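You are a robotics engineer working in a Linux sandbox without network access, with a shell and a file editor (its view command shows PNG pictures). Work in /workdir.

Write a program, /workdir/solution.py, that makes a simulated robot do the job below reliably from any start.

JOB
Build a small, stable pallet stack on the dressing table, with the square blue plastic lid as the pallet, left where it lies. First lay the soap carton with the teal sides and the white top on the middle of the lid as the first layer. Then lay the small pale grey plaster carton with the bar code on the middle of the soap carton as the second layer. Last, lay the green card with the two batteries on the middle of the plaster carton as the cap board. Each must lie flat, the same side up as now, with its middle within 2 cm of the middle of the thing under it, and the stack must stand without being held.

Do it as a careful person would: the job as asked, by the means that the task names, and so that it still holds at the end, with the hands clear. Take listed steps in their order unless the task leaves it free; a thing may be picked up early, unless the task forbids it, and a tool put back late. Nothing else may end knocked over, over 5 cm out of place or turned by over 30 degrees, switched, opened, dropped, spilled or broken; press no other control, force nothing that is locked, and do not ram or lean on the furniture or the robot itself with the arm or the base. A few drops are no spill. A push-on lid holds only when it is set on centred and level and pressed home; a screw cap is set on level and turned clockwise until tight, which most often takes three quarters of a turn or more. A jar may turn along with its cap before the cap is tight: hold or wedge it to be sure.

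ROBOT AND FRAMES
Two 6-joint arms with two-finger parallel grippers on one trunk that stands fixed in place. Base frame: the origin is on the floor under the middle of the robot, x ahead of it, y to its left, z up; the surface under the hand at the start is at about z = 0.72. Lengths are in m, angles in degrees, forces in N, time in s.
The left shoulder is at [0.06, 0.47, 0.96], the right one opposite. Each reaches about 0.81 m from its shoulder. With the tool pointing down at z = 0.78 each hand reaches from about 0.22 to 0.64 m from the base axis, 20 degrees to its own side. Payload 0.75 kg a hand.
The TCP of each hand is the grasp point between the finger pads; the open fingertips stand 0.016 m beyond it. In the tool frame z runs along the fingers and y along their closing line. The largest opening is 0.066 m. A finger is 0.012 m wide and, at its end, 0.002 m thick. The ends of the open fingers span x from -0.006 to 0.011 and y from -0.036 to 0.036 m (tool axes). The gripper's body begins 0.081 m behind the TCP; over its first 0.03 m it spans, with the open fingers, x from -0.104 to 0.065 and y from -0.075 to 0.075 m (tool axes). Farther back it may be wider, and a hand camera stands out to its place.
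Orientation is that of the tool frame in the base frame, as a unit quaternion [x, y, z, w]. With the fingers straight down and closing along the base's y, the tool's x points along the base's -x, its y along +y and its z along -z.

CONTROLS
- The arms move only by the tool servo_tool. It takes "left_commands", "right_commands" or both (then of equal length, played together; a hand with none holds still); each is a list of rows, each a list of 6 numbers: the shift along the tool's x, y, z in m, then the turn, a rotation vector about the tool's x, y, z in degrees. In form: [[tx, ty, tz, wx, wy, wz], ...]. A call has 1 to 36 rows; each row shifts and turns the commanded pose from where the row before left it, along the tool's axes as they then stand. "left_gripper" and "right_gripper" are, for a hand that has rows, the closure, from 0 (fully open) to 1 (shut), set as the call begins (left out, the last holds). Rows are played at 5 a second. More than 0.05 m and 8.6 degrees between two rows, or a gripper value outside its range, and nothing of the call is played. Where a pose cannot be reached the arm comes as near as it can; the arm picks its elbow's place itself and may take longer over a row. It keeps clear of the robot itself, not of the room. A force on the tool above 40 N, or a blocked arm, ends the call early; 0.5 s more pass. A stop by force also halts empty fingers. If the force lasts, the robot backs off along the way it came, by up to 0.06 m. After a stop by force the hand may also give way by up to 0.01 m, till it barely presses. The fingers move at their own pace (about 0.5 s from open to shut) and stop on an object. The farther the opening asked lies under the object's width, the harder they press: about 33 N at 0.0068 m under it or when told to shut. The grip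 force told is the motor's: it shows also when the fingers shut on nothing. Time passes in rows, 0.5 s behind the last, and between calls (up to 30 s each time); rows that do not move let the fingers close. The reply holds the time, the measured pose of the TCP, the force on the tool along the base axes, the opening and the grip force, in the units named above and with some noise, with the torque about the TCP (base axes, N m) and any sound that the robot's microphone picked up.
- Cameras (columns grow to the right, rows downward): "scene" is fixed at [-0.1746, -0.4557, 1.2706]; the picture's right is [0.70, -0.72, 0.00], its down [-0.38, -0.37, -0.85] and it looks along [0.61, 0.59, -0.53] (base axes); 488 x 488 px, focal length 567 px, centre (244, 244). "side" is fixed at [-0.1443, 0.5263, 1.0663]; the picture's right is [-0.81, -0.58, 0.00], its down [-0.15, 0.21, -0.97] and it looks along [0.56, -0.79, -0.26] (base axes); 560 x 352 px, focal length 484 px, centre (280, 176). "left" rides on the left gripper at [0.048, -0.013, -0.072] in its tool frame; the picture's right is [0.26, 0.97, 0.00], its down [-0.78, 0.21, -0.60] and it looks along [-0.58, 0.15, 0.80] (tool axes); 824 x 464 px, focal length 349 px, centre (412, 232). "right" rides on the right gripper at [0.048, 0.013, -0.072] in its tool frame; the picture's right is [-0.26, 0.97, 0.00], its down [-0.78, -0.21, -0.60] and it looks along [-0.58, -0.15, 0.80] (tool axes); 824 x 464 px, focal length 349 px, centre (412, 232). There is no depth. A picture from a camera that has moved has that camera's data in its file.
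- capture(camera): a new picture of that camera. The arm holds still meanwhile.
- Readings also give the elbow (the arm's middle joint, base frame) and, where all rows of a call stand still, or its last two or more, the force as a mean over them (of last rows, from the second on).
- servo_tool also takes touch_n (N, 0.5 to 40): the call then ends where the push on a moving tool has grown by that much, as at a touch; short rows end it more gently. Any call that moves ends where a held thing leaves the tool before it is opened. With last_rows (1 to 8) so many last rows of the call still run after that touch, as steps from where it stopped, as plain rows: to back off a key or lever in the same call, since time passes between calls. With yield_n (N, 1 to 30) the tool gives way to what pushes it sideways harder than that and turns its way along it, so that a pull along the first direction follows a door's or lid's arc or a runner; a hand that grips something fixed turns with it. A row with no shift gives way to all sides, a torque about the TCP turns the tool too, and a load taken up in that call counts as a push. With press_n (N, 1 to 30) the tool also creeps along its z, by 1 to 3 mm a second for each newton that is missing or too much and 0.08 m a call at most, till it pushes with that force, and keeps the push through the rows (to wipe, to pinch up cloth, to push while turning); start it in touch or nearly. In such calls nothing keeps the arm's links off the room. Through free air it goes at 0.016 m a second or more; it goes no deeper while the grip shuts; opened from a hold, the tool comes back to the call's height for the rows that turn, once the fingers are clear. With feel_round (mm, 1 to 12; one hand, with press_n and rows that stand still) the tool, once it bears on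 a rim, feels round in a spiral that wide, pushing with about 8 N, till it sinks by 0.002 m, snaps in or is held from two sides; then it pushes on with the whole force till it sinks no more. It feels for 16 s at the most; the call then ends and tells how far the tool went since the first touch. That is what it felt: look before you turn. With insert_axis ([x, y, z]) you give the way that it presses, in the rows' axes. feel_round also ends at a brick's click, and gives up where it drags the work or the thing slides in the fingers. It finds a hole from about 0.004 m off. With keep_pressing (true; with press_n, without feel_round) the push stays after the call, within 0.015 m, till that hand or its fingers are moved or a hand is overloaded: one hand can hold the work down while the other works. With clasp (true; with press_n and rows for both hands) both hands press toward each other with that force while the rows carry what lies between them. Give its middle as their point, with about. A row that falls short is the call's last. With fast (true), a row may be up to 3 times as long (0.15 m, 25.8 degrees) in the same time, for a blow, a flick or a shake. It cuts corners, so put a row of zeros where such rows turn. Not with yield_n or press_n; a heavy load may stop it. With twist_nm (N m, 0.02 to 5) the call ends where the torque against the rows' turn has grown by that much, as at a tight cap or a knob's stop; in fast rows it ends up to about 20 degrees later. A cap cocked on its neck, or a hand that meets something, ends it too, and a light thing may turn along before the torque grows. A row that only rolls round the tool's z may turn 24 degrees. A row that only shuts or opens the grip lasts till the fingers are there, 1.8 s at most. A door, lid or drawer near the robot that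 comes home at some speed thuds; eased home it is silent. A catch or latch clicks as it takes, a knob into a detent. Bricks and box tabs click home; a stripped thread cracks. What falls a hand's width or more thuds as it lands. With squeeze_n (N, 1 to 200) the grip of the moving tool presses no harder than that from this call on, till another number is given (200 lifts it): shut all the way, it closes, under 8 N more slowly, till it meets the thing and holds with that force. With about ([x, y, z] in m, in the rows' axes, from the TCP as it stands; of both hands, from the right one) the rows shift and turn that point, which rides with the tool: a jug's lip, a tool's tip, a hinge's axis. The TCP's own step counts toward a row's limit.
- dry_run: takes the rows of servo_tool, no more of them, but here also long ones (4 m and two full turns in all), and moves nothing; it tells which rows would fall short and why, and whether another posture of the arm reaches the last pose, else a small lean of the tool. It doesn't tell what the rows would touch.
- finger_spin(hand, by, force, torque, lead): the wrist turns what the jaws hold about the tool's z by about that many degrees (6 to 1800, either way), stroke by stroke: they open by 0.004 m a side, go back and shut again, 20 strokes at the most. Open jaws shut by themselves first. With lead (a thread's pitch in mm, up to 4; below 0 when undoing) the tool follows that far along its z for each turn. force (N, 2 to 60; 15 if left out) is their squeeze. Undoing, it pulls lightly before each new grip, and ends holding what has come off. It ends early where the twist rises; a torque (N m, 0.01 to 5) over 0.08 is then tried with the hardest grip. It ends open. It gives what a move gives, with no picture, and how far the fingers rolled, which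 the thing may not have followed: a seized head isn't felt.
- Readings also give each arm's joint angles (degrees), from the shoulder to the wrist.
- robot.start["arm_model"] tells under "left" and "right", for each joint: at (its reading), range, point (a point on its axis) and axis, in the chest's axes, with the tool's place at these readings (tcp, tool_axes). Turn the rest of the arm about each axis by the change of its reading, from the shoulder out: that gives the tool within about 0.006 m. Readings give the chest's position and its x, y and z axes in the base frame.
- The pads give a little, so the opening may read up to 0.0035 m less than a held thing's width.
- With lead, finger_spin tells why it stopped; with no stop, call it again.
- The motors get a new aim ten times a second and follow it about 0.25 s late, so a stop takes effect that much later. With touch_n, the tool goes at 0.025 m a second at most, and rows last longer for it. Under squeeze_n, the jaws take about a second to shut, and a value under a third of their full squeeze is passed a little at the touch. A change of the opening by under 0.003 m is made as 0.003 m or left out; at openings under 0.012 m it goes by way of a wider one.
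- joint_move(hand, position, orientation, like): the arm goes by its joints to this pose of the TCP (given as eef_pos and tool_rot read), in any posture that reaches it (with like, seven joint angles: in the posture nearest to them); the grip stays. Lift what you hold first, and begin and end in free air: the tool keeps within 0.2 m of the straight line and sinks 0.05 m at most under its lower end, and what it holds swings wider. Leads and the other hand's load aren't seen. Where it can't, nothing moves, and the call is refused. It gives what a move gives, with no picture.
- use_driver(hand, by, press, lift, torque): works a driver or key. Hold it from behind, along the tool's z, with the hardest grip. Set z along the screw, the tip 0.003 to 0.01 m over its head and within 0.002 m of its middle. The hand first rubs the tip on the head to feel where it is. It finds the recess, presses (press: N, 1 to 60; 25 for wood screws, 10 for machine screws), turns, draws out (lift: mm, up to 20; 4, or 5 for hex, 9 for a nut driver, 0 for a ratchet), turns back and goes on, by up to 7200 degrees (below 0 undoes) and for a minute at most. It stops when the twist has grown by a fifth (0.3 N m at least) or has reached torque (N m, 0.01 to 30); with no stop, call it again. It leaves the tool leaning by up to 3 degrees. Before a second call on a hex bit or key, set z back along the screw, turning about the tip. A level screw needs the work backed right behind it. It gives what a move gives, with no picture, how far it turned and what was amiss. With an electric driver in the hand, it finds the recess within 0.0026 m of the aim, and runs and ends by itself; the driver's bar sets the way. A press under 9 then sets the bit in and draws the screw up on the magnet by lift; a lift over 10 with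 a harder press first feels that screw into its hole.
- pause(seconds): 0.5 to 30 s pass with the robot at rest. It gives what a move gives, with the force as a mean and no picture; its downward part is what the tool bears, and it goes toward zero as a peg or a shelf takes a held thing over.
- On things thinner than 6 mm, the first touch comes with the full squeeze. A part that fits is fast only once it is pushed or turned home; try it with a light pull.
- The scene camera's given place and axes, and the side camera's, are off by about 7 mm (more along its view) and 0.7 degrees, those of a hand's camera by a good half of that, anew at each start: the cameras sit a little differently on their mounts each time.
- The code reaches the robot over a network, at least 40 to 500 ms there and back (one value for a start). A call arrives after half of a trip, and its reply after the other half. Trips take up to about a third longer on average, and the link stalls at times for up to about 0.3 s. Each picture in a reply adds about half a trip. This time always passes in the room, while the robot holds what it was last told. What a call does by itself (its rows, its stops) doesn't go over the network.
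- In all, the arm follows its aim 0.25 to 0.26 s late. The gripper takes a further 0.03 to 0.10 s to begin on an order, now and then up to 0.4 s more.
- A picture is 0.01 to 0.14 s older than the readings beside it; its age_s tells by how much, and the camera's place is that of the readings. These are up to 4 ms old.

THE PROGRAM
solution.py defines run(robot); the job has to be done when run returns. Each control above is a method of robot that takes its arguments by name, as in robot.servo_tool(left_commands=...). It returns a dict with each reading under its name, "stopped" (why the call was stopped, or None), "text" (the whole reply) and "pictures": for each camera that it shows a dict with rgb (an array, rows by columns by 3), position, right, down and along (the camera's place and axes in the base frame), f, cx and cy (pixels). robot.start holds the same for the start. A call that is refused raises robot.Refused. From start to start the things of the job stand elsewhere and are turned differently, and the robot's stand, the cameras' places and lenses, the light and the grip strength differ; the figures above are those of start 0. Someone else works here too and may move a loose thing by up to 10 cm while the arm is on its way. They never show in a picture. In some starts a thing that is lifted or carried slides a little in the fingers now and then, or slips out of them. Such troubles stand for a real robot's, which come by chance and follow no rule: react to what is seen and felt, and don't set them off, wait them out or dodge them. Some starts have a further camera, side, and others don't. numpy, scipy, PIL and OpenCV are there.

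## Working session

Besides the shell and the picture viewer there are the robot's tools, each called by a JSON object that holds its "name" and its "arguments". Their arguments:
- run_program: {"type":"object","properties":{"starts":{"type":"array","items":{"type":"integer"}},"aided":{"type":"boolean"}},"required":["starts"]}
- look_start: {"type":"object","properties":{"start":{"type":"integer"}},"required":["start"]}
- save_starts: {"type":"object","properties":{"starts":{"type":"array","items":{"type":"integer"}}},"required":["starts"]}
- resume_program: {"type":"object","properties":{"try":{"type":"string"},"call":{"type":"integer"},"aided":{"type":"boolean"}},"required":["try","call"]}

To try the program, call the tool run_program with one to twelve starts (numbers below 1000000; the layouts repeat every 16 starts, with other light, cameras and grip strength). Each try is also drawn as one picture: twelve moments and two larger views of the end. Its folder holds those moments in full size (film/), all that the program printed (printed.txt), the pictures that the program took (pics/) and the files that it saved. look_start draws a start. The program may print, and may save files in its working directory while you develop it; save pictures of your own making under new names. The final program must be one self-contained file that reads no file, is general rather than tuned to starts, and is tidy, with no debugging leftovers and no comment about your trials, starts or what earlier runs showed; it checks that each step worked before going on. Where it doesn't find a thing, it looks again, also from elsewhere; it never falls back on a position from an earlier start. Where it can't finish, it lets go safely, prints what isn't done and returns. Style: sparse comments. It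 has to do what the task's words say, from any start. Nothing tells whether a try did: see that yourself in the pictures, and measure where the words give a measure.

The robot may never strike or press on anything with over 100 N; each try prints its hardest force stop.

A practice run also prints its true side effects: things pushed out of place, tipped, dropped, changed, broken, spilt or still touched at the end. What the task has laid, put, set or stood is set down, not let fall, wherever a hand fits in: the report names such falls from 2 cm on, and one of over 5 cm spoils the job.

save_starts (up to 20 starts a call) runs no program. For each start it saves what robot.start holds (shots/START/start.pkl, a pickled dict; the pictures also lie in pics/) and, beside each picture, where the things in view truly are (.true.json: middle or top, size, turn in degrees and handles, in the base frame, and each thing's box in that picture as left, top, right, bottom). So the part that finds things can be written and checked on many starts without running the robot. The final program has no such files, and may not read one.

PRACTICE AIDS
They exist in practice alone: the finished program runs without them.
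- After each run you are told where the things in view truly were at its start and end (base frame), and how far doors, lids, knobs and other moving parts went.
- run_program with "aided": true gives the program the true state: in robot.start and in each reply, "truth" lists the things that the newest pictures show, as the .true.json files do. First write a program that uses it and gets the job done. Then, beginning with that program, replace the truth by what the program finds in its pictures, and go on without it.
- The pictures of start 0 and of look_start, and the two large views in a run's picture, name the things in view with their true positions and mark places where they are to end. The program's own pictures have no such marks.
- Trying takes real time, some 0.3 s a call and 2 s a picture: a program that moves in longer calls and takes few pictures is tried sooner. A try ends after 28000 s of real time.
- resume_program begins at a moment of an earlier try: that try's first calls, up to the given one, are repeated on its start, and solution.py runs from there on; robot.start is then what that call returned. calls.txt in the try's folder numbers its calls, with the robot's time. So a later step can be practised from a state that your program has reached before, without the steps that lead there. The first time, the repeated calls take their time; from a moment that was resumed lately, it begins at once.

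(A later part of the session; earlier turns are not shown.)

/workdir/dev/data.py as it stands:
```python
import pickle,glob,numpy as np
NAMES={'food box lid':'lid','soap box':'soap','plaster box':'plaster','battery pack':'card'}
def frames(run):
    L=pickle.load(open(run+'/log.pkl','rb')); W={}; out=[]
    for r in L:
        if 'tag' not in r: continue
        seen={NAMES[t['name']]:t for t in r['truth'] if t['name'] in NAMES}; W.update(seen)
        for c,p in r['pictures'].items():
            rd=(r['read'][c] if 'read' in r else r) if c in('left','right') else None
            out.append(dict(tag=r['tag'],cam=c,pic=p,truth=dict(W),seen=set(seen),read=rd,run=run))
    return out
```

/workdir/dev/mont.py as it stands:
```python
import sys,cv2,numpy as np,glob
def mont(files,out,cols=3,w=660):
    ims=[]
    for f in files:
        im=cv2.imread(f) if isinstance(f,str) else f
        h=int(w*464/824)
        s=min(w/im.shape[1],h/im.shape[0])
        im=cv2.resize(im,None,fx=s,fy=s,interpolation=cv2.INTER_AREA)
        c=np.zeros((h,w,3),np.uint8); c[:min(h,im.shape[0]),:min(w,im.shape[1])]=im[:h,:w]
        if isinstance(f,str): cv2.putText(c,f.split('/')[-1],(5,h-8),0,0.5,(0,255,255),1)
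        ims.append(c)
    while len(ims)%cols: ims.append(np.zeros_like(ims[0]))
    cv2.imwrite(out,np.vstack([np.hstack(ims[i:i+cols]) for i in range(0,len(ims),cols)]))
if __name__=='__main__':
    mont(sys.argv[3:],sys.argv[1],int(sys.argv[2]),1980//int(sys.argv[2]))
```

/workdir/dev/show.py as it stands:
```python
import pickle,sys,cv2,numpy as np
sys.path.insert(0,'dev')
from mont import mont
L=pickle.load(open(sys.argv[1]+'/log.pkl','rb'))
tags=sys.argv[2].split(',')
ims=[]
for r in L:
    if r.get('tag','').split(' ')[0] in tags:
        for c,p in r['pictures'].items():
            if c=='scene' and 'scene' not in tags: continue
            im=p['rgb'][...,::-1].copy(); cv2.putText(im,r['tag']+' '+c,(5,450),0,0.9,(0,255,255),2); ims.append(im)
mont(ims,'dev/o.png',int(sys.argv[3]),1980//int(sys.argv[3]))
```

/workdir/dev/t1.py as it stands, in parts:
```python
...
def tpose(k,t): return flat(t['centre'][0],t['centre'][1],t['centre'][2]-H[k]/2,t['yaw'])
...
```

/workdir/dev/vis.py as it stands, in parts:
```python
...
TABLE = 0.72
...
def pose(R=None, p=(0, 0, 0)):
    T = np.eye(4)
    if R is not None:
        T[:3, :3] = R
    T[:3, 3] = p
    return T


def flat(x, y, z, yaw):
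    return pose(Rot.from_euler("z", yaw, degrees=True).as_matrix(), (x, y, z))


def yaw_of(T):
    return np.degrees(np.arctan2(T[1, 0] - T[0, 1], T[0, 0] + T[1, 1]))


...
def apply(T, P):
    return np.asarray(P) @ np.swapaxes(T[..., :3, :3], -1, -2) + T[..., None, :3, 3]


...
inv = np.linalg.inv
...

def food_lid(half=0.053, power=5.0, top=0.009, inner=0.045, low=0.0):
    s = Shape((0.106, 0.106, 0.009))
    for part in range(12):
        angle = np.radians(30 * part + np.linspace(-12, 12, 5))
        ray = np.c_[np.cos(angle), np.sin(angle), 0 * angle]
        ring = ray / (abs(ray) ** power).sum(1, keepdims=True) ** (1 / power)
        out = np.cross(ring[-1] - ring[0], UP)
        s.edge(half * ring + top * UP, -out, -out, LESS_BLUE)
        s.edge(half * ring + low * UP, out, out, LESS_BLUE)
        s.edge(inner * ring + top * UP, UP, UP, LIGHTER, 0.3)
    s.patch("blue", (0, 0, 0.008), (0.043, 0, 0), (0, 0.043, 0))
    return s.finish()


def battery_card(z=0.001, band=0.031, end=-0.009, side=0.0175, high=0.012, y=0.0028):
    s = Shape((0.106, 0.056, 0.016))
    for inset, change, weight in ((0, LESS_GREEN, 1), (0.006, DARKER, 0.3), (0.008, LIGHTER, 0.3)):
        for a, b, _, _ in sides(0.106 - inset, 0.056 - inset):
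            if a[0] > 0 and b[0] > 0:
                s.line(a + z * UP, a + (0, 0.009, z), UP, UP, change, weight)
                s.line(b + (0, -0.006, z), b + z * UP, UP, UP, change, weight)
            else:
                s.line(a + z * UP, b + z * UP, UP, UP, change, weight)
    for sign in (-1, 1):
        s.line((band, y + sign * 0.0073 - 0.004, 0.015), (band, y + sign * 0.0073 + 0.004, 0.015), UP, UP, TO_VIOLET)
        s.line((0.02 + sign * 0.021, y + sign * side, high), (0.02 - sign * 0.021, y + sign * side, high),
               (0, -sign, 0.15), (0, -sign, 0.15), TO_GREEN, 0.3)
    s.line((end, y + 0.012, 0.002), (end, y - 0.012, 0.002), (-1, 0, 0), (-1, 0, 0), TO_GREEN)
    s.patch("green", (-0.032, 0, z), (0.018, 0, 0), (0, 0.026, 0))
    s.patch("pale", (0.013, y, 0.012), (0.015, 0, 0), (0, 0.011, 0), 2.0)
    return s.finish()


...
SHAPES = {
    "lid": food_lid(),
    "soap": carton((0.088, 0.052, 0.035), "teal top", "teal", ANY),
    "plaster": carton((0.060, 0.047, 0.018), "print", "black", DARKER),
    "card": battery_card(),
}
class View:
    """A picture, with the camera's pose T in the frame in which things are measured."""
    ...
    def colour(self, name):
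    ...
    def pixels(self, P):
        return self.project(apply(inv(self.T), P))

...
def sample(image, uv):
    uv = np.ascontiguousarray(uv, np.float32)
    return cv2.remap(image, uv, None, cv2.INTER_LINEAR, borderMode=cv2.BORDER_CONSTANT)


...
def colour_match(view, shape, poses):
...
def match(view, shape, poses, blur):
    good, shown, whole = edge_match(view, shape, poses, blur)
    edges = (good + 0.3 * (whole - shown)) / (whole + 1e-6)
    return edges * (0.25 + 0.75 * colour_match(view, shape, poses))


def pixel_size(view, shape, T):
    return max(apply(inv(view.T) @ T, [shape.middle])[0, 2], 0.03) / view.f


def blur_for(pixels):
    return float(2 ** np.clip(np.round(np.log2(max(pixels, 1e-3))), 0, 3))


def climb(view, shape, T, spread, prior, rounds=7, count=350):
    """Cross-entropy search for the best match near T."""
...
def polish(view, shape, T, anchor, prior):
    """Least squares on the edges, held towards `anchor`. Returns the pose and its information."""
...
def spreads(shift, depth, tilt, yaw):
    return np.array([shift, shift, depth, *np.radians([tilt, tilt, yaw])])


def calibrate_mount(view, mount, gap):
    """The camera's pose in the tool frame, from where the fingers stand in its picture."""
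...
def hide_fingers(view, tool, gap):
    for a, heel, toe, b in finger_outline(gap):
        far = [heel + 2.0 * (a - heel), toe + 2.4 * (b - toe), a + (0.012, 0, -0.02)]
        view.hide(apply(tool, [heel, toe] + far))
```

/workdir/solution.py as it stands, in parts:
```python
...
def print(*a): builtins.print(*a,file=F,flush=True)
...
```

View /workdir/dev/o.png

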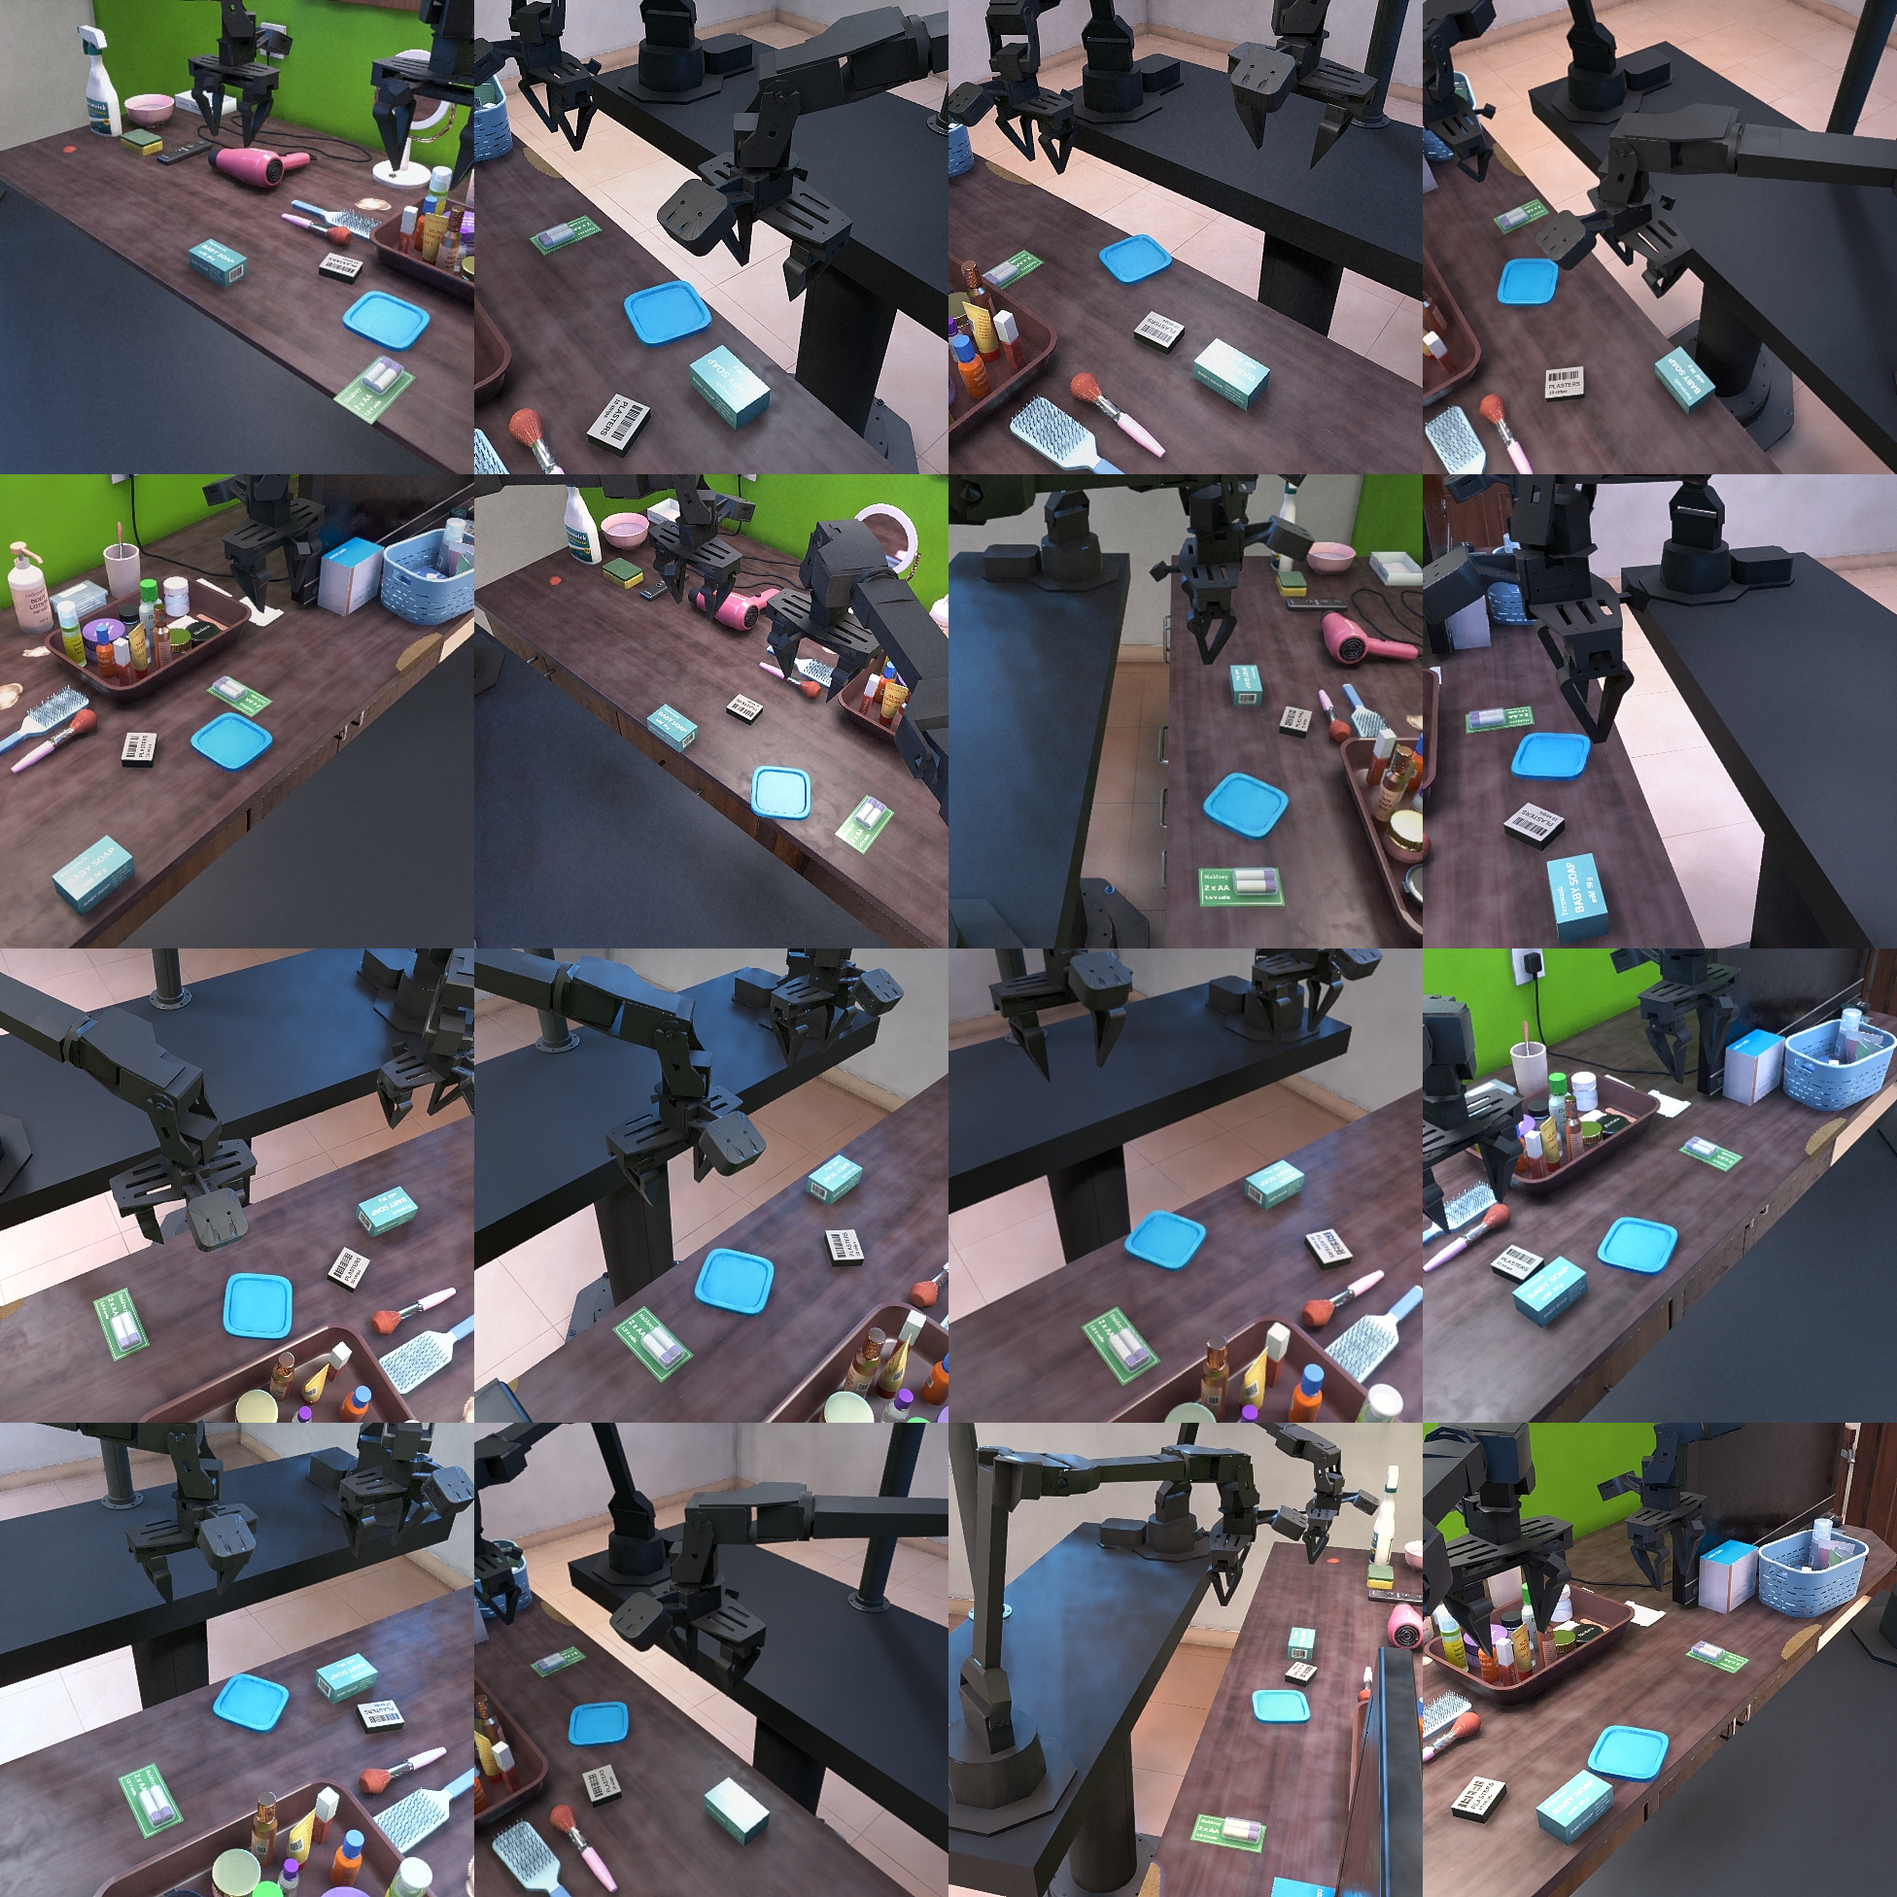

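```bash
cd /workdir; python3 - <<'E'
s=open('dev/vis.py').read()
s=s.replace("def food_lid(half=0.053, power=5.0, top=0.009, inner=0.045, low=0.0):","def food_lid(half=0.053, power=4.8, top=0.008, inner=0.045, low=0.001):")
s=s.replace("def battery_card(z=0.001, band=0.031, end=-0.009, side=0.0175, high=0.012, y=0.0028):","def battery_card(z=0.001, band=0.030, end=-0.0085, side=0.0175, high=0.0135, y=0.003):")
s+='''

CELL = 0.004
GRID = np.dstack(np.meshgrid(np.arange(0.12, 0.80, CELL), np.arange(-0.64, 0.52, CELL), indexing="ij"))
WORKSPACE = (abs(GRID[..., 0] - 0.43) < 0.22) & (abs(GRID[..., 1] + 0.06) < 0.5)
SEED = {"lid": ("blue", 0.05), "soap": ("teal top", 0.03), "plaster": ("print", 0.024), "card": ("green", 0.03)}
PERIOD = {"lid": 90, "soap": 180, "plaster": 180, "card": 360}


def from_above(view, image, z):
    """The picture laid onto the level plane at height z."""
    return sample(image, view.pixels(np.dstack([GRID, np.full(GRID.shape[:2], z)])))


def search(view, name, z, where=WORKSPACE, tries=3):
    """The best match for a thing lying level at height z anywhere in the picture."""
    shape, (colour, radius) = SHAPES[name], SEED[name]
    top = z + (shape.size[2] if name != "card" else 0)
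    seen = from_above(view, view.valid, top)
    found = from_above(view, view.colour(colour), top) * seen
    response = cv2.GaussianBlur(found, (0, 0), 0.55 * radius / CELL) - cv2.GaussianBlur(found, (0, 0), 1.3 * radius / CELL)
    peaks = np.argwhere((response == cv2.dilate(response, np.ones((9, 9)))) & (response > 0.05) & where)
    peaks = sorted(peaks, key=lambda p: -response[tuple(p)])[:6]
    span = np.linspace(-1, 1, 7) * (0.03 if name == "card" else 0.015)
    x, y, yaw = (a.ravel() for a in np.meshgrid(span, span, np.arange(0, PERIOD[name], 12)))
    guesses = []
    for peak in peaks:
        poses = np.tile(flat(*GRID[tuple(peak)], z, 0), (len(x), 1, 1))
        poses[:, :3, :3] = Rot.from_euler("z", yaw[:, None], degrees=True).as_matrix()
        poses[:, :2, 3] += np.c_[x, y]
        poses = poses[np.argsort(-colour_match(view, shape, poses))[:400]]
        score = match(view, shape, poses, blur_for(0.003 / pixel_size(view, shape, poses[0])))
        guesses.append((score.max(), poses[score.argmax()]))
    best = 0, None
    for _, T in sorted(guesses, key=lambda g: -g[0])[:tries]:
        prior = spreads(0.02, 0.015, 4, 20)
        T = climb(view, shape, T, spreads(0.005, 0.006, 2, 6), prior)
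        T, _ = polish(view, shape, T, T, prior)
        best = max(best, (match(view, shape, T[None], 1.0)[0], T), key=lambda b: b[0])
    return best
'''
open('dev/vis.py','w').write(s)
E
cat > dev/t5.py <<'E'
import sys; sys.path.insert(0,'dev')
from data import *; from vis import *; from t1 import *
import json,time
cams=sys.argv[1].split(',')
for i in range(16):
    S=pickle.load(open(f'shots/{i}/start.pkl','rb'))
    W={}
    for f in glob.glob(f'shots/{i}/pics/*.true.json'):
        for t in json.load(open(f))['things']:
            if t['name'] in NAMES: W[NAMES[t['name']]]=t
    for c in cams:
        if c not in S['pictures']: continue
        v=View(S['pictures'][c]); line=f'{i:2d} {c:5s}'
        if c in('left','right'):
            T=pose(Rot.from_quat(S[c+'_tool_rot']).as_matrix(),S[c+'_eef_pos']); M,q=calibrate_mount(v,inv(T)@v.T,S[c+'_finger_gap']); v.T=T@M; hide_fingers(v,T,S[c+'_finger_gap']); line+=f' q{q:.2f}'
        t0=time.time()
        for k in SHAPES:
            s,T=search(v,k,TABLE)
            T0=tpose(k,W[k]); vis=sample(v.valid,v.pixels(apply(T0,SHAPES[k].corners))[None]).mean()
            if T is None: line+=f' | {k} none v{vis:.1f}'; continue
            d=np.linalg.norm(T[:2,3]-T0[:2,3]); P=PERIOD[k]; dy=(yaw_of(T)-yaw_of(T0)+P/2)%P-P/2
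            line+=f' | {s:.2f} {d*1e3:4.0f} {dy:4.0f} v{vis:.1f}'+('*' if (d>0.06 or abs(dy)>12) else ' ')
        print(line,f'{time.time()-t0:.1f}s')
E
python3 dev/t5.py scene,side
```

```text
 0 scene | 0.74   21   -0 v1.0  | 0.65   15   -0 v1.0  | 0.82   19    0 v1.0  | 0.57   30   -0 v1.0  0.6s
 0 side  | 0.51   13    0 v1.0  | 0.67    4   -1 v1.0  | 0.82    7   -0 v1.0  | 0.22   57 -172 v1.0* 0.5s
 1 scene | 0.74   15    1 v1.0  | 0.76   14   -0 v1.0  | 0.79   14   -0 v1.0  | 0.54   11    0 v1.0  0.5s
 1 side  | 0.70    5   -1 v1.0  | 0.72    7    1 v1.0  | 0.79    7    0 v1.0  | 0.57    9   -0 v1.0  0.5s
 2 scene | 0.73   17    2 v1.0  | 0.72   10    0 v1.0  | 0.81   10    1 v1.0  | 0.52   11   -1 v1.0  0.5s
 2 side  | 0.74    8   -0 v1.0  | 0.66    6    0 v1.0  | 0.80   10    1 v1.0  | 0.55    7    0 v1.0  0.5s
 3 scene | 0.73   18    0 v1.0  | 0.80   10   -0 v1.0  | 0.82   14    1 v1.0  | 0.57    2    0 v1.0  0.5s
 3 side  | 0.63   22   -4 v1.0  | 0.73   11   -0 v1.0  | 0.82   16    1 v1.0  | 0.41    8   -0 v1.0  0.6s
 4 scene | 0.74   16    1 v1.0  | 0.71   14    1 v1.0  | 0.81   18    2 v1.0  | 0.62   19    2 v1.0  0.5s
 4 side  | 0.76    5    1 v1.0  | 0.70    4    0 v1.0  | 0.81    7    0 v1.0  | 0.58    8   -0 v1.0  0.4s
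 5 scene | 0.63    7    1 v1.0  | 0.76    9    0 v1.0  | 0.62  181    4 v1.0* | 0.52   11    0 v1.0  0.4s
 5 side  | 0.72   32    0 v1.0  | 0.41   16   88 v1.0* | 0.77    7    1 v1.0  | 0.48    6    1 v1.0  0.5s
 6 scene | 0.76   23   -1 v1.0  | 0.73   20   -0 v1.0  | 0.81   21    1 v1.0  | 0.61   19   -0 v1.0  0.5s
 6 side  | 0.72   35   -0 v1.0  | 0.72    6   -1 v1.0  | 0.77    5    0 v1.0  | 0.57    7    1 v1.0  0.6s
 7 scene | 0.73   23   -0 v1.0  | 0.78   19    1 v1.0  | 0.81   21    1 v1.0  | 0.58   29    1 v1.0  0.5s
 7 side  | 0.72    2   -0 v1.0  | 0.65    9    0 v1.0  | 0.80    7    0 v1.0  | 0.56    6    0 v1.0  0.5s
 8 scene | 0.78   10   -1 v1.0  | 0.79   16   -1 v1.0  | 0.86   13   -1 v1.0  | 0.63   12   -1 v1.0  0.5s
 8 side  | 0.70   10    1 v1.0  | 0.77    3   -0 v1.0  | 0.80    4    0 v1.0  | 0.45    9    1 v1.0  0.6s
 9 scene | 0.77    8    0 v1.0  | 0.77    9    0 v1.0  | 0.80    8    0 v1.0  | 0.63   10    0 v1.0  0.5s
 9 side  | 0.72   11   -1 v1.0  | 0.79    5    0 v1.0  | 0.81    7   -1 v1.0  | 0.49   10    0 v1.0  0.5s
10 scene | 0.75    4    1 v1.0  | 0.77    4   -0 v1.0  | 0.79    2    0 v1.0  | 0.62   12    0 v1.0  0.5s
10 side  | 0.73   40    0 v1.0  | 0.43  198  -82 v1.0* | 0.84    9    0 v1.0  | 0.52    5    1 v1.0  0.5s
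11 scene | 0.73    7   -0 v1.0  | 0.71   12   -0 v1.0  | 0.54  495  -66 v1.0* | 0.62    4   -0 v1.0  0.5s
11 side  | 0.70   28    0 v1.0  | 0.63   11   -3 v1.0  | 0.77    7    0 v1.0  | 0.49   21    1 v1.0  0.5s
12 scene | 0.76   11    1 v1.0  | 0.79   13   -1 v1.0  | 0.80   10   -1 v1.0  | 0.62    3   -0 v1.0  0.6s
12 side  | 0.68   39    1 v1.0  | 0.56    9   -6 v1.0  | 0.78   17    0 v1.0  | 0.49    7    2 v1.0  0.6s
13 scene | 0.74    8   -0 v1.0  | 0.72  306    4 v1.0* | 0.80    9    0 v1.0  | 0.52   28    1 v1.0  0.6s
13 side  | 0.69   27   -1 v1.0  | 0.67   15   -0 v1.0  | 0.79   14    0 v1.0  | 0.55    7   -1 v1.0  0.6s
14 scene | 0.43   34   -1 v1.0  | 0.72   57    0 v1.0  | 0.78   44   -0 v1.0  | 0.56   32   -1 v1.0  0.6s
14 side  | 0.48   11    0 v1.0  | 0.65  228  -84 v1.0* | 0.58  524   42 v1.0* | 0.55   12    1 v1.0  0.6s
15 scene | 0.62   10   -1 v1.0  | 0.80   10   -0 v1.0  | 0.83   10    1 v1.0  | 0.56    5    0 v1.0  0.5s
15 side  | 0.75   18   -1 v1.0  | 0.77   19   -0 v1.0  | 0.85   15    1 v1.0  | 0.51    3    1 v1.0  0.6s
```

```bash
cd /workdir; python3 dev/t5.py left,right; python3 dev/mont.py dev/o.png 4 shots/{0,3,5,14}/pics/000_{left,right}.png shots/{0,5,10,14}/pics/000_side.png
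```

```text
 0 left  q0.93 | 0.38    8    1 v0.2  | 0.44    7    0 v0.5  | 0.39  141   71 v0.5* | card none v0.0 0.4s
 0 right q0.88 | 0.63   13    3 v0.8  | 0.57  284    6 v0.0* | 0.54  388   77 v0.2* | 0.35   12    3 v0.5  0.5s
 1 left  q0.99 | 0.32    9   -4 v0.5  | 0.67    9   -3 v1.0  | 0.49    5   -3 v0.8  | card none v0.0 0.4s
 1 right q0.94 | lid none v0.5 | 0.37  468   87 v0.0* | 0.44  522  -48 v0.0* | 0.61    5    0 v0.8  0.5s
 2 left  q0.99 | 0.16   42  -21 v0.2* | 0.61   31   -5 v1.0  | 0.38  201   71 v0.8* | 0.33   51   -8 v0.0  0.5s
 2 right q0.90 | lid none v0.0 | 0.29  435  -87 v0.0* | 0.53  316   84 v0.2* | 0.72    9    1 v1.0  0.4s
 3 left  q0.97 | 0.34   18    0 v0.2  | 0.49   15    1 v0.8  | 0.59   16    1 v0.8  | card none v0.0 0.4s
 3 right q0.79 | 0.21    5   14 v0.5* | 0.47  363  -39 v0.0* | 0.32  219   89 v0.5* | 0.21   21   -1 v0.5  0.4s
 4 left  q0.96 | lid none v0.0 | 0.10  204  -85 v0.0* | 0.19  261   33 v0.0* | card none v0.0 0.2s
 4 right q0.92 | 0.59   13    3 v0.7  | 0.54  326  -87 v0.0* | 0.53  201   52 v0.2* | 0.65   16    2 v1.0  0.4s
 5 left  q0.79 | 0.20  272  -33 v0.2* | 0.41   20    2 v0.5  | 0.77   24    2 v1.0  | 0.28   25    2 v0.2  0.4s
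 5 right q0.93 | 0.60    9    2 v0.8  | 0.45  259  -53 v0.0* | 0.59   17    3 v0.5  | 0.61   14    3 v1.0  0.5s
 6 left  q1.00 | 0.17   39   11 v0.2  | 0.71   19   -1 v1.0  | 0.37  113   11 v0.0* | card none v0.0 0.4s
 6 right q0.93 | 0.78   19   -3 v1.0  | 0.57   12   -3 v0.6  | 0.59  388   15 v0.0* | 0.62   24   -3 v1.0  0.5s
 7 left  q1.00 | 0.12  267   18 v0.2* | 0.67   14   -3 v1.0  | 0.74   19   -4 v1.0  | card none v0.0 0.3s
 7 right q0.86 | 0.40   13   -3 v0.5  | 0.46  307  -22 v0.1* | 0.79   10   -2 v1.0  | 0.64   19   -3 v1.0  0.5s
 8 left  q0.95 | 0.35   17    0 v0.2  | 0.73   11    2 v1.0  | 0.46  178  -36 v0.5* | card none v0.0 0.4s
 8 right q0.57 | 0.26   23    7 v0.2  | 0.52  289  -28 v0.0* | 0.49  324   58 v0.5* | 0.35   18    2 v0.5  0.5s
 9 left  q1.00 | 0.43   26    4 v0.4  | 0.67   12    5 v1.0  | 0.78   21    5 v0.8  | 0.26   51    3 v0.1  0.4s
 9 right q0.98 | 0.59    7    3 v0.8  | 0.47  297  -56 v0.0* | 0.55  445   67 v0.2* | 0.73    9    4 v1.0  0.5s
10 left  q0.98 | 0.23   10   25 v0.5* | 0.76   11    3 v1.0  | 0.85   10    3 v1.0  | 0.19   70    5 v0.1* 0.4s
10 right q0.94 | 0.66   12    2 v0.8  | 0.47  209   26 v0.6* | 0.45  332   22 v0.0* | 0.63   13    1 v1.0  0.4s
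11 left  q0.87 | 0.24  131  -20 v0.5* | 0.55   15   -2 v0.8  | 0.39   22   89 v0.8* | card none v0.0 0.4s
11 right q0.98 | 0.66   15    1 v0.8  | 0.67   18    0 v1.0  | 0.33  431   81 v0.1* | 0.39   12   -0 v0.7  0.4s
12 left  q0.95 | 0.22   11   21 v0.2* | 0.71    7    1 v1.0  | 0.27   67    0 v1.0* | card none v0.0 0.3s
12 right q0.98 | 0.43    7    2 v0.8  | 0.49  189  -52 v0.6* | 0.45  371  -69 v0.5* | 0.65    3    2 v0.8  0.5s
13 left  q0.95 | 0.22   16   -1 v0.2  | 0.77    6   -0 v0.8  | 0.39    7   -0 v0.5  | card none v0.0 0.4s
13 right q0.80 | lid none v0.0 | 0.27  639   61 v0.0* | 0.66  334   12 v0.0* | 0.19  279   -6 v0.2* 0.3s
14 left  q1.00 | 0.15  239   15 v0.0* | 0.53    6    0 v0.8  | 0.36   40   12 v0.5  | card none v0.0 0.3s
14 right q0.96 | 0.50   31   -2 v0.8  | 0.55  284   13 v0.5* | 0.47  515  -70 v0.5* | 0.66   27   -2 v1.0  0.6s
15 left  q0.98 | 0.34    8    1 v0.5  | 0.46  263    3 v0.5* | 0.62  194  -16 v1.0* | card none v0.0 0.4s
15 right q0.90 | 0.21   10    8 v0.2  | 0.36  137   23 v0.0* | 0.46  499   67 v0.0* | 0.72    5   -3 v1.0  0.5s
```

View /workdir/dev/o.png

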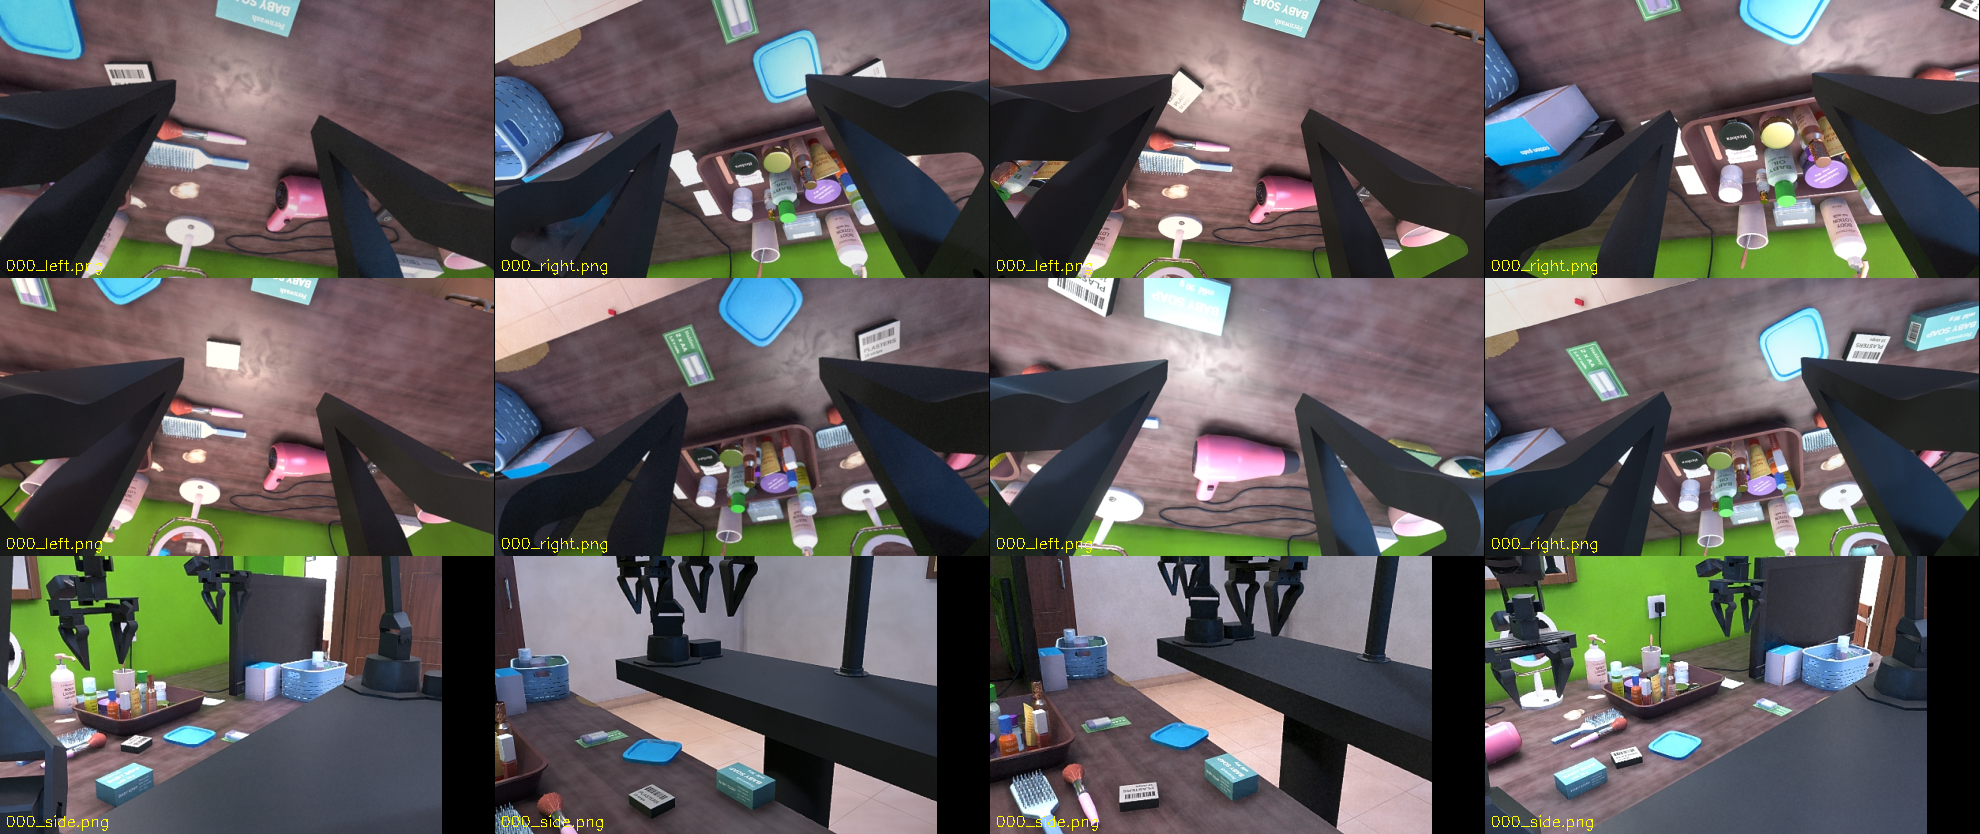

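```bash
cd /workdir; cat dev/t2.py dev/t4.py dev/lag.py; cat runs/005_start16/notes.txt | head -50
```

```text
import sys; sys.path.insert(0,'dev')
from t1 import *
import pickle
OUT=[]
for run in sorted(glob.glob('runs/00[45]_*')):
    F=prep(run)
    for f in F:
        if not f['read'] or f['tag'].split()[0] not in ('look','near','check'): continue
        v=f['view']; k=f['tag'].split()[1]
        if f['truth'][k]['tilt']>1 or k not in f['seen']: continue
        s=SHAPES[k]; T0=tpose(k,f['truth'][k])
        pr=spreads(.015,.012,4,6)
        T=climb(v,s,T0,spreads(.01,.008,3,4),pr,9); T,I=polish(v,s,T,T0,pr)
        true=T0@inv(T)@f['tool']; e=(true[:3,3]-f['tool'][:3,3])*1e3
        m=match(v,s,T[None],1.)[0]; v.cache={}
        OUT.append(dict(run=run,tag=f['tag'],cam=f['cam'],e=e,rot=Rot.from_matrix(true[:3,:3]@f['tool'][:3,:3].T).as_rotvec(degrees=True),m=m,q=f['read'][f['cam']+'_joint angles'],tool=f['tool'],T=T,T0=T0,sd=np.sqrt(np.diag(inv(I+np.diag(pr**-2.))))))
pickle.dump(OUT,open('dev/err.pkl','wb'))
for o in OUT:
    if o['run'][-2:] in('18','19','22') and o['m']>.45: print(o['run'][-2:],o['cam'][0],o['tag'].ljust(14),o['e'].round(1),o['rot'].round(1),round(o['m'],2),np.round(o['q'])[[0,1,4,5,6]])
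import sys; sys.path.insert(0,'dev')
from t1 import *
import pickle
from scipy.optimize import minimize
L,C=pickle.load(open('dev/lc.pkl','rb'))
pr=spreads(.02,.012,4,6)
def cost(mk,x,D):
    s=mk(*x); c=0
    for v,T,_,_ in D:
        T,_=polish(v,s,T,T,pr); g,sh,wh=edge_match(v,s,T[None],1.); c+=(g/sh)[0]
    return -c/len(D)
for mk,x,st,D,free in((food_lid,[.053,5,.009,.045,0.],[0,.3,.0007,.0004,.001],L,(1,2,3,4)),(battery_card,[.001,.031,-.009,.0175,.012,.0028],[0,.0005,.0005,.0004,.001,.0003],C,(1,2,3,4,5))):
    x=np.array(x); b=cost(mk,x,D); print(b)
    for it in range(5):
        for i in free:
            for sg in(1,-1):
                y=x.copy(); y[i]+=sg*st[i]*(1 if it<3 else .5); c=cost(mk,y,D)
                if c<b: b,x=c,y; break
    print(b,x)
# error models
O=pickle.load(open('dev/err.pkl','rb')); import collections
G=collections.defaultdict(list)
for o in O:
    if o['m']>.55 and o['tag'].split()[0]!='near' : G[o['run'],o['cam']].append(o)
def axes(o):
    q=np.radians(o['q']); s=1 if o['cam']=='right' else -1; ph=s*q[0]
    u=np.array([np.cos(ph),np.sin(ph),0]); t=np.cross(UP,u); f=q[1]+q[3]; a=np.sin(f)*u+np.cos(f)*UP; z=o['tool'][:3,2]; p=np.cross(a,z); p/=np.linalg.norm(p)
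    return u,t,a,p,z
models={'base':lambda o:np.eye(3),'waist':lambda o:np.array([*axes(o)[:2],UP]).T,'tool':lambda o:o['tool'][:3,:3],
 'joint':lambda o:np.array([UP*.3,axes(o)[1]*.5,*axes(o)[2:]]).T,'waist+tool':lambda o:np.c_[np.array([*axes(o)[:2],UP]).T,o['tool'][:3,:3]*.5]}
for key,sd,n in(('rot',3,.5),('e',5,1.5)):
  for name,B in models.items():
    R=[]
    for g in G.values():
        for i,o in enumerate(g):
            rest=g[:i]+g[i+1:]
            if len(rest)<2: continue
            A=np.vstack([B(x) for x in rest]); y=np.concatenate([x[key] for x in rest]); w=np.ones(len(y))
            for _ in range(5):
                th=np.linalg.solve(A.T@(A*w[:,None])/n**2+np.eye(A.shape[1])/sd**2,A.T@(w*y)/n**2); w=1/(1+((y-A@th)/(2*n))**2)
            R.append(o[key]-B(o)@th)
    print(key,name,np.median(np.abs(R),0).round(2),np.percentile(np.abs(R),85,axis=0).round(2))
import sys,pickle,glob,numpy as np
from scipy.spatial.transform import Rotation as Rot
UP=np.array([0,0,1.])
def ik(T,sh):
    l1,l2,l3=.3058,.3,.1997
    v=T[:3,3]-l3*T[:3,2]-sh; d=np.linalg.norm(v); r=np.hypot(v[0],v[1])
    if d>.6: return None
    el=np.arctan2(v[2],r)
    upper=np.pi/2-el-np.arccos((l1**2+d*d-l2**2)/(2*l1*d)); fore=np.pi/2-el+np.arccos((l2**2+d*d-l1**2)/(2*l2*d))
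    u=np.array([v[0],v[1],0])/r; t=np.array([-u[1],u[0],0]); a=np.sin(fore)*u+np.cos(fore)*UP; b=np.cos(fore)*u-np.sin(fore)*UP
    z=T[:3,2]; q5=np.arctan2(z@t,z@b); q6=np.arccos(z@a); t2=np.cos(q5)*t-np.sin(q5)*b
    return np.degrees([np.arctan2(u[1],u[0]),upper,fore-upper,q5,q6,np.arctan2(np.cross(t2,T[:3,1])@z,t2@T[:3,1])])
for run in sorted(glob.glob('runs/00[45]_*')):
    L=[r for r in pickle.load(open(run+'/log.pkl','rb')) if 'cmd' in r]
    for h in('left','right'):
        sh=np.array([.06,.47 if h=='left' else -.47,.96]); prev=None; D=[]
        for r in L:
            if r['hand']!=h: continue
            if r['stopped']: break
            T=np.eye(4); T[:3,:3]=Rot.from_quat(r[h+'_tool_rot']).as_matrix(); T[:3,3]=r[h+'_eef_pos']
            q,c=ik(T,sh),ik(r['cmd'],sh)
            if c is None or q is None: break
            if prev is not None: D.append((q-prev,c-q))
            prev=q
        if len(D)<8: continue
        D=np.array(D); o=[]
        for j in range(6):
            a,b=D[D[:,0,j]>1,1,j],D[D[:,0,j]<-1,1,j]
            o.append('%5.2f±%.2f/%5.2f±%.2f'%(np.median(a),np.std(a),np.median(b),np.std(b)) if len(a) and len(b) else ' '*21)
        print(run[-2:],h[0],' |'.join(o[i] for i in(0,1,2,4,5)))
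soap hand right cost 2.29 relay False G [180. -30.   0.] B [ 0.444 -0.152  0.728]
  settle [[0.6, 0.5, -0.6]] F [-15.5, -24.1, 4.1]
  settle [[1.4, 0.2, -0.4]] F [-17.3, -28.0, 6.3]
  grip 0 0.0526 5.3
   moved soap [0.361, 0.114, 0.752] -91.0 1
   moved soap [0.42, -0.065, 0.79] 137.0 5
  gap 0.0526
   moved soap [0.446, -0.163, 0.773] 136.0 6
  settle [[2.7, 1.6, 10.2], [4.1, 1.6, 10.0]] F [4.7, 4.1, 3.1]
   moved soap [0.453, -0.159, 0.769] 136.0 3
  settle [[-0.8, -2.9, 0.3], [0.0, -1.9, 0.0], [0.7, 0.8, -0.1]] F [-12.3, -16.8, 6.7]
   moved soap [0.449, -0.16, 0.747] 136.0 1
   moved lid [0.446, -0.149, 0.724] -86.0 0
  grip 0.066 0.0658 0.1
plaster hand right cost 2.47 relay False G [  0. -30.   0.] B [ 0.449 -0.16   0.764]
  settle [[0.8, -4.1, -0.7], [1.8, 1.5, -0.1]] F [-15.1, -13.0, 4.4]
  settle [[0.1, 2.8, 7.7], [2.0, 4.0, 7.1], [2.1, 3.8, 7.0], [2.4, 4.2, 7.1]] F [10.1, 8.3, 15.7]
  grip 0 0.0472 4.9
   moved plaster [0.495, -0.037, 0.751] 104.0 1
   moved plaster [0.49, -0.074, 0.819] -45.0 3
  gap 0.047
   moved plaster [0.45, -0.17, 0.804] -45.0 5
  settle [[2.3, 2.4, 11.2], [2.1, 1.7, 9.6]] F [3.0, 4.7, 5.5]
   moved plaster [0.455, -0.166, 0.798] -45.0 2
  settle [[-1.4, -3.3, -2.0], [-0.4, -1.7, -2.3], [0.2, -1.1, -2.2]] F [-11.5, -13.5, 4.0]
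   moved plaster [0.453, -0.169, 0.774] -46.0 2
  grip 0.066 0.066 0.0
card hand right cost 0.62 relay False G [0. 0. 0.] B [ 0.45  -0.166  0.782]
  settle [[-4.3, -1.8, 9.1], [0.6, 0.3, -0.2]] F [-10.7, -9.2, 4.3]
  settle [[2.0, 0.5, 1.4], [1.8, 1.0, 0.3], [1.0, -0.5, -0.1]] F [-5.2, -6.9, 5.6]
  grip 0 0.0357 5.8
   moved card [0.32, -0.219, 0.728] -2.0 0
   moved card [0.319, -0.225, 0.762] -4.0 1
   moved card [0.35, -0.202, 0.834] -48.0 2
  gap 0.0357
   moved card [0.446, -0.17, 0.834] -48.0 2
  settle [[4.4, 2.4, 5.4], [0.9, -0.1, -0.6]] F [4.4, 2.5, 4.3]
   moved card [0.446, -0.171, 0.801] -48.0 2
  settle [[1.2, -0.1, 1.5], [1.1, -0.1, 1.1], [1.1, -0.2, 0.7]] F [6.2, 3.1, 9.4]
   moved card [0.447, -0.17, 0.79] -49.0 0
  grip 0.055 0.0547 0.1
   moved soap [0.446, -0.161, 0.746] 136.0 0
   moved lid [0.443, -0.15, 0.724] -86.0 0
   moved plaster [0.449, -0.171, 0.773] -47.0 0
   moved card [0.439, -0.175, 0.79] -50.0 0
```

```bash
cd /workdir; cat dev/t3.py; python3 dev/show.py runs/005_start20 look,near,at,lifted,before,over,watch,low,down,check 6
```

```text
import sys; sys.path.insert(0,'dev')
from t1 import *
import pickle, vis
from scipy.optimize import minimize
L=[];C=[]
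for run in sorted(glob.glob('runs/00[45]_*')):
    F=prep(run); first=True
    for f in F:
        if not f['read']: continue
        v=f['view']; tg=f['tag']
        for k,lst in(('lid',L),('card',C)):
            if k not in f['seen'] or f['truth'][k]['tilt']>0: continue
            if k=='lid' and not(tg in('start','look soap','check soap') and np.hypot(*(np.array(f['truth']['soap']['centre'])-f['truth']['lid']['centre'])[:2])>.1): continue
            if k=='card' and tg not in('look card','near card'): continue
            s=SHAPES[k]; T0=tpose(k,f['truth'][k]); pr=spreads(.02,.012,4,6)
            T=climb(v,s,T0,spreads(.015,.008,3,4),pr,9); T,I=polish(v,s,T,T0,pr)
            g,sh,wh=edge_match(v,s,T[None],1.)
            if sh/wh>.8 and g/sh>.55: lst.append((v,T,pixel_size(v,s,T),tg))
            v.cache={}
print(len(L),len(C))
pickle.dump((L,C),open('dev/lc.pkl','wb'))
def rect(v,T,z,hx,hy,res=.00025):
    x,y=np.meshgrid(np.arange(-hx,hx,res),np.arange(hy,-hy,-res))
    uv=v.pixels(apply(T,np.c_[x.ravel(),y.ravel(),np.full(x.size,z)])).reshape(*x.shape,2)
    im=cv2.remap(v.rgb[...,::-1].copy(),uv.astype(np.float32),None,cv2.INTER_CUBIC)
    for a in np.arange(-.06,.061,.01):
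        cv2.line(im,(int((a+hx)/res),0),(int((a+hx)/res),12),(0,0,255)); cv2.line(im,(0,int((hy-a)/res)),(12,int((hy-a)/res)),(0,0,255))
    return im
L.sort(key=lambda a:a[2]); C.sort(key=lambda a:a[2])
a=np.hstack([rect(v,T,.009,.06,.06) for v,T,_,_ in L[:4]])
b=np.hstack([rect(v,T,z,.06,.04) for (v,T,_,_),z in zip([C[0],C[0],C[5],C[5]],(.001,.012,.001,.012))])
cv2.imwrite('dev/o.png',np.vstack([a,b]))
for v,T,_,_ in L[:4]+[C[0],C[5]]: print((inv(T)@v.T)[:3,3].round(3))
```

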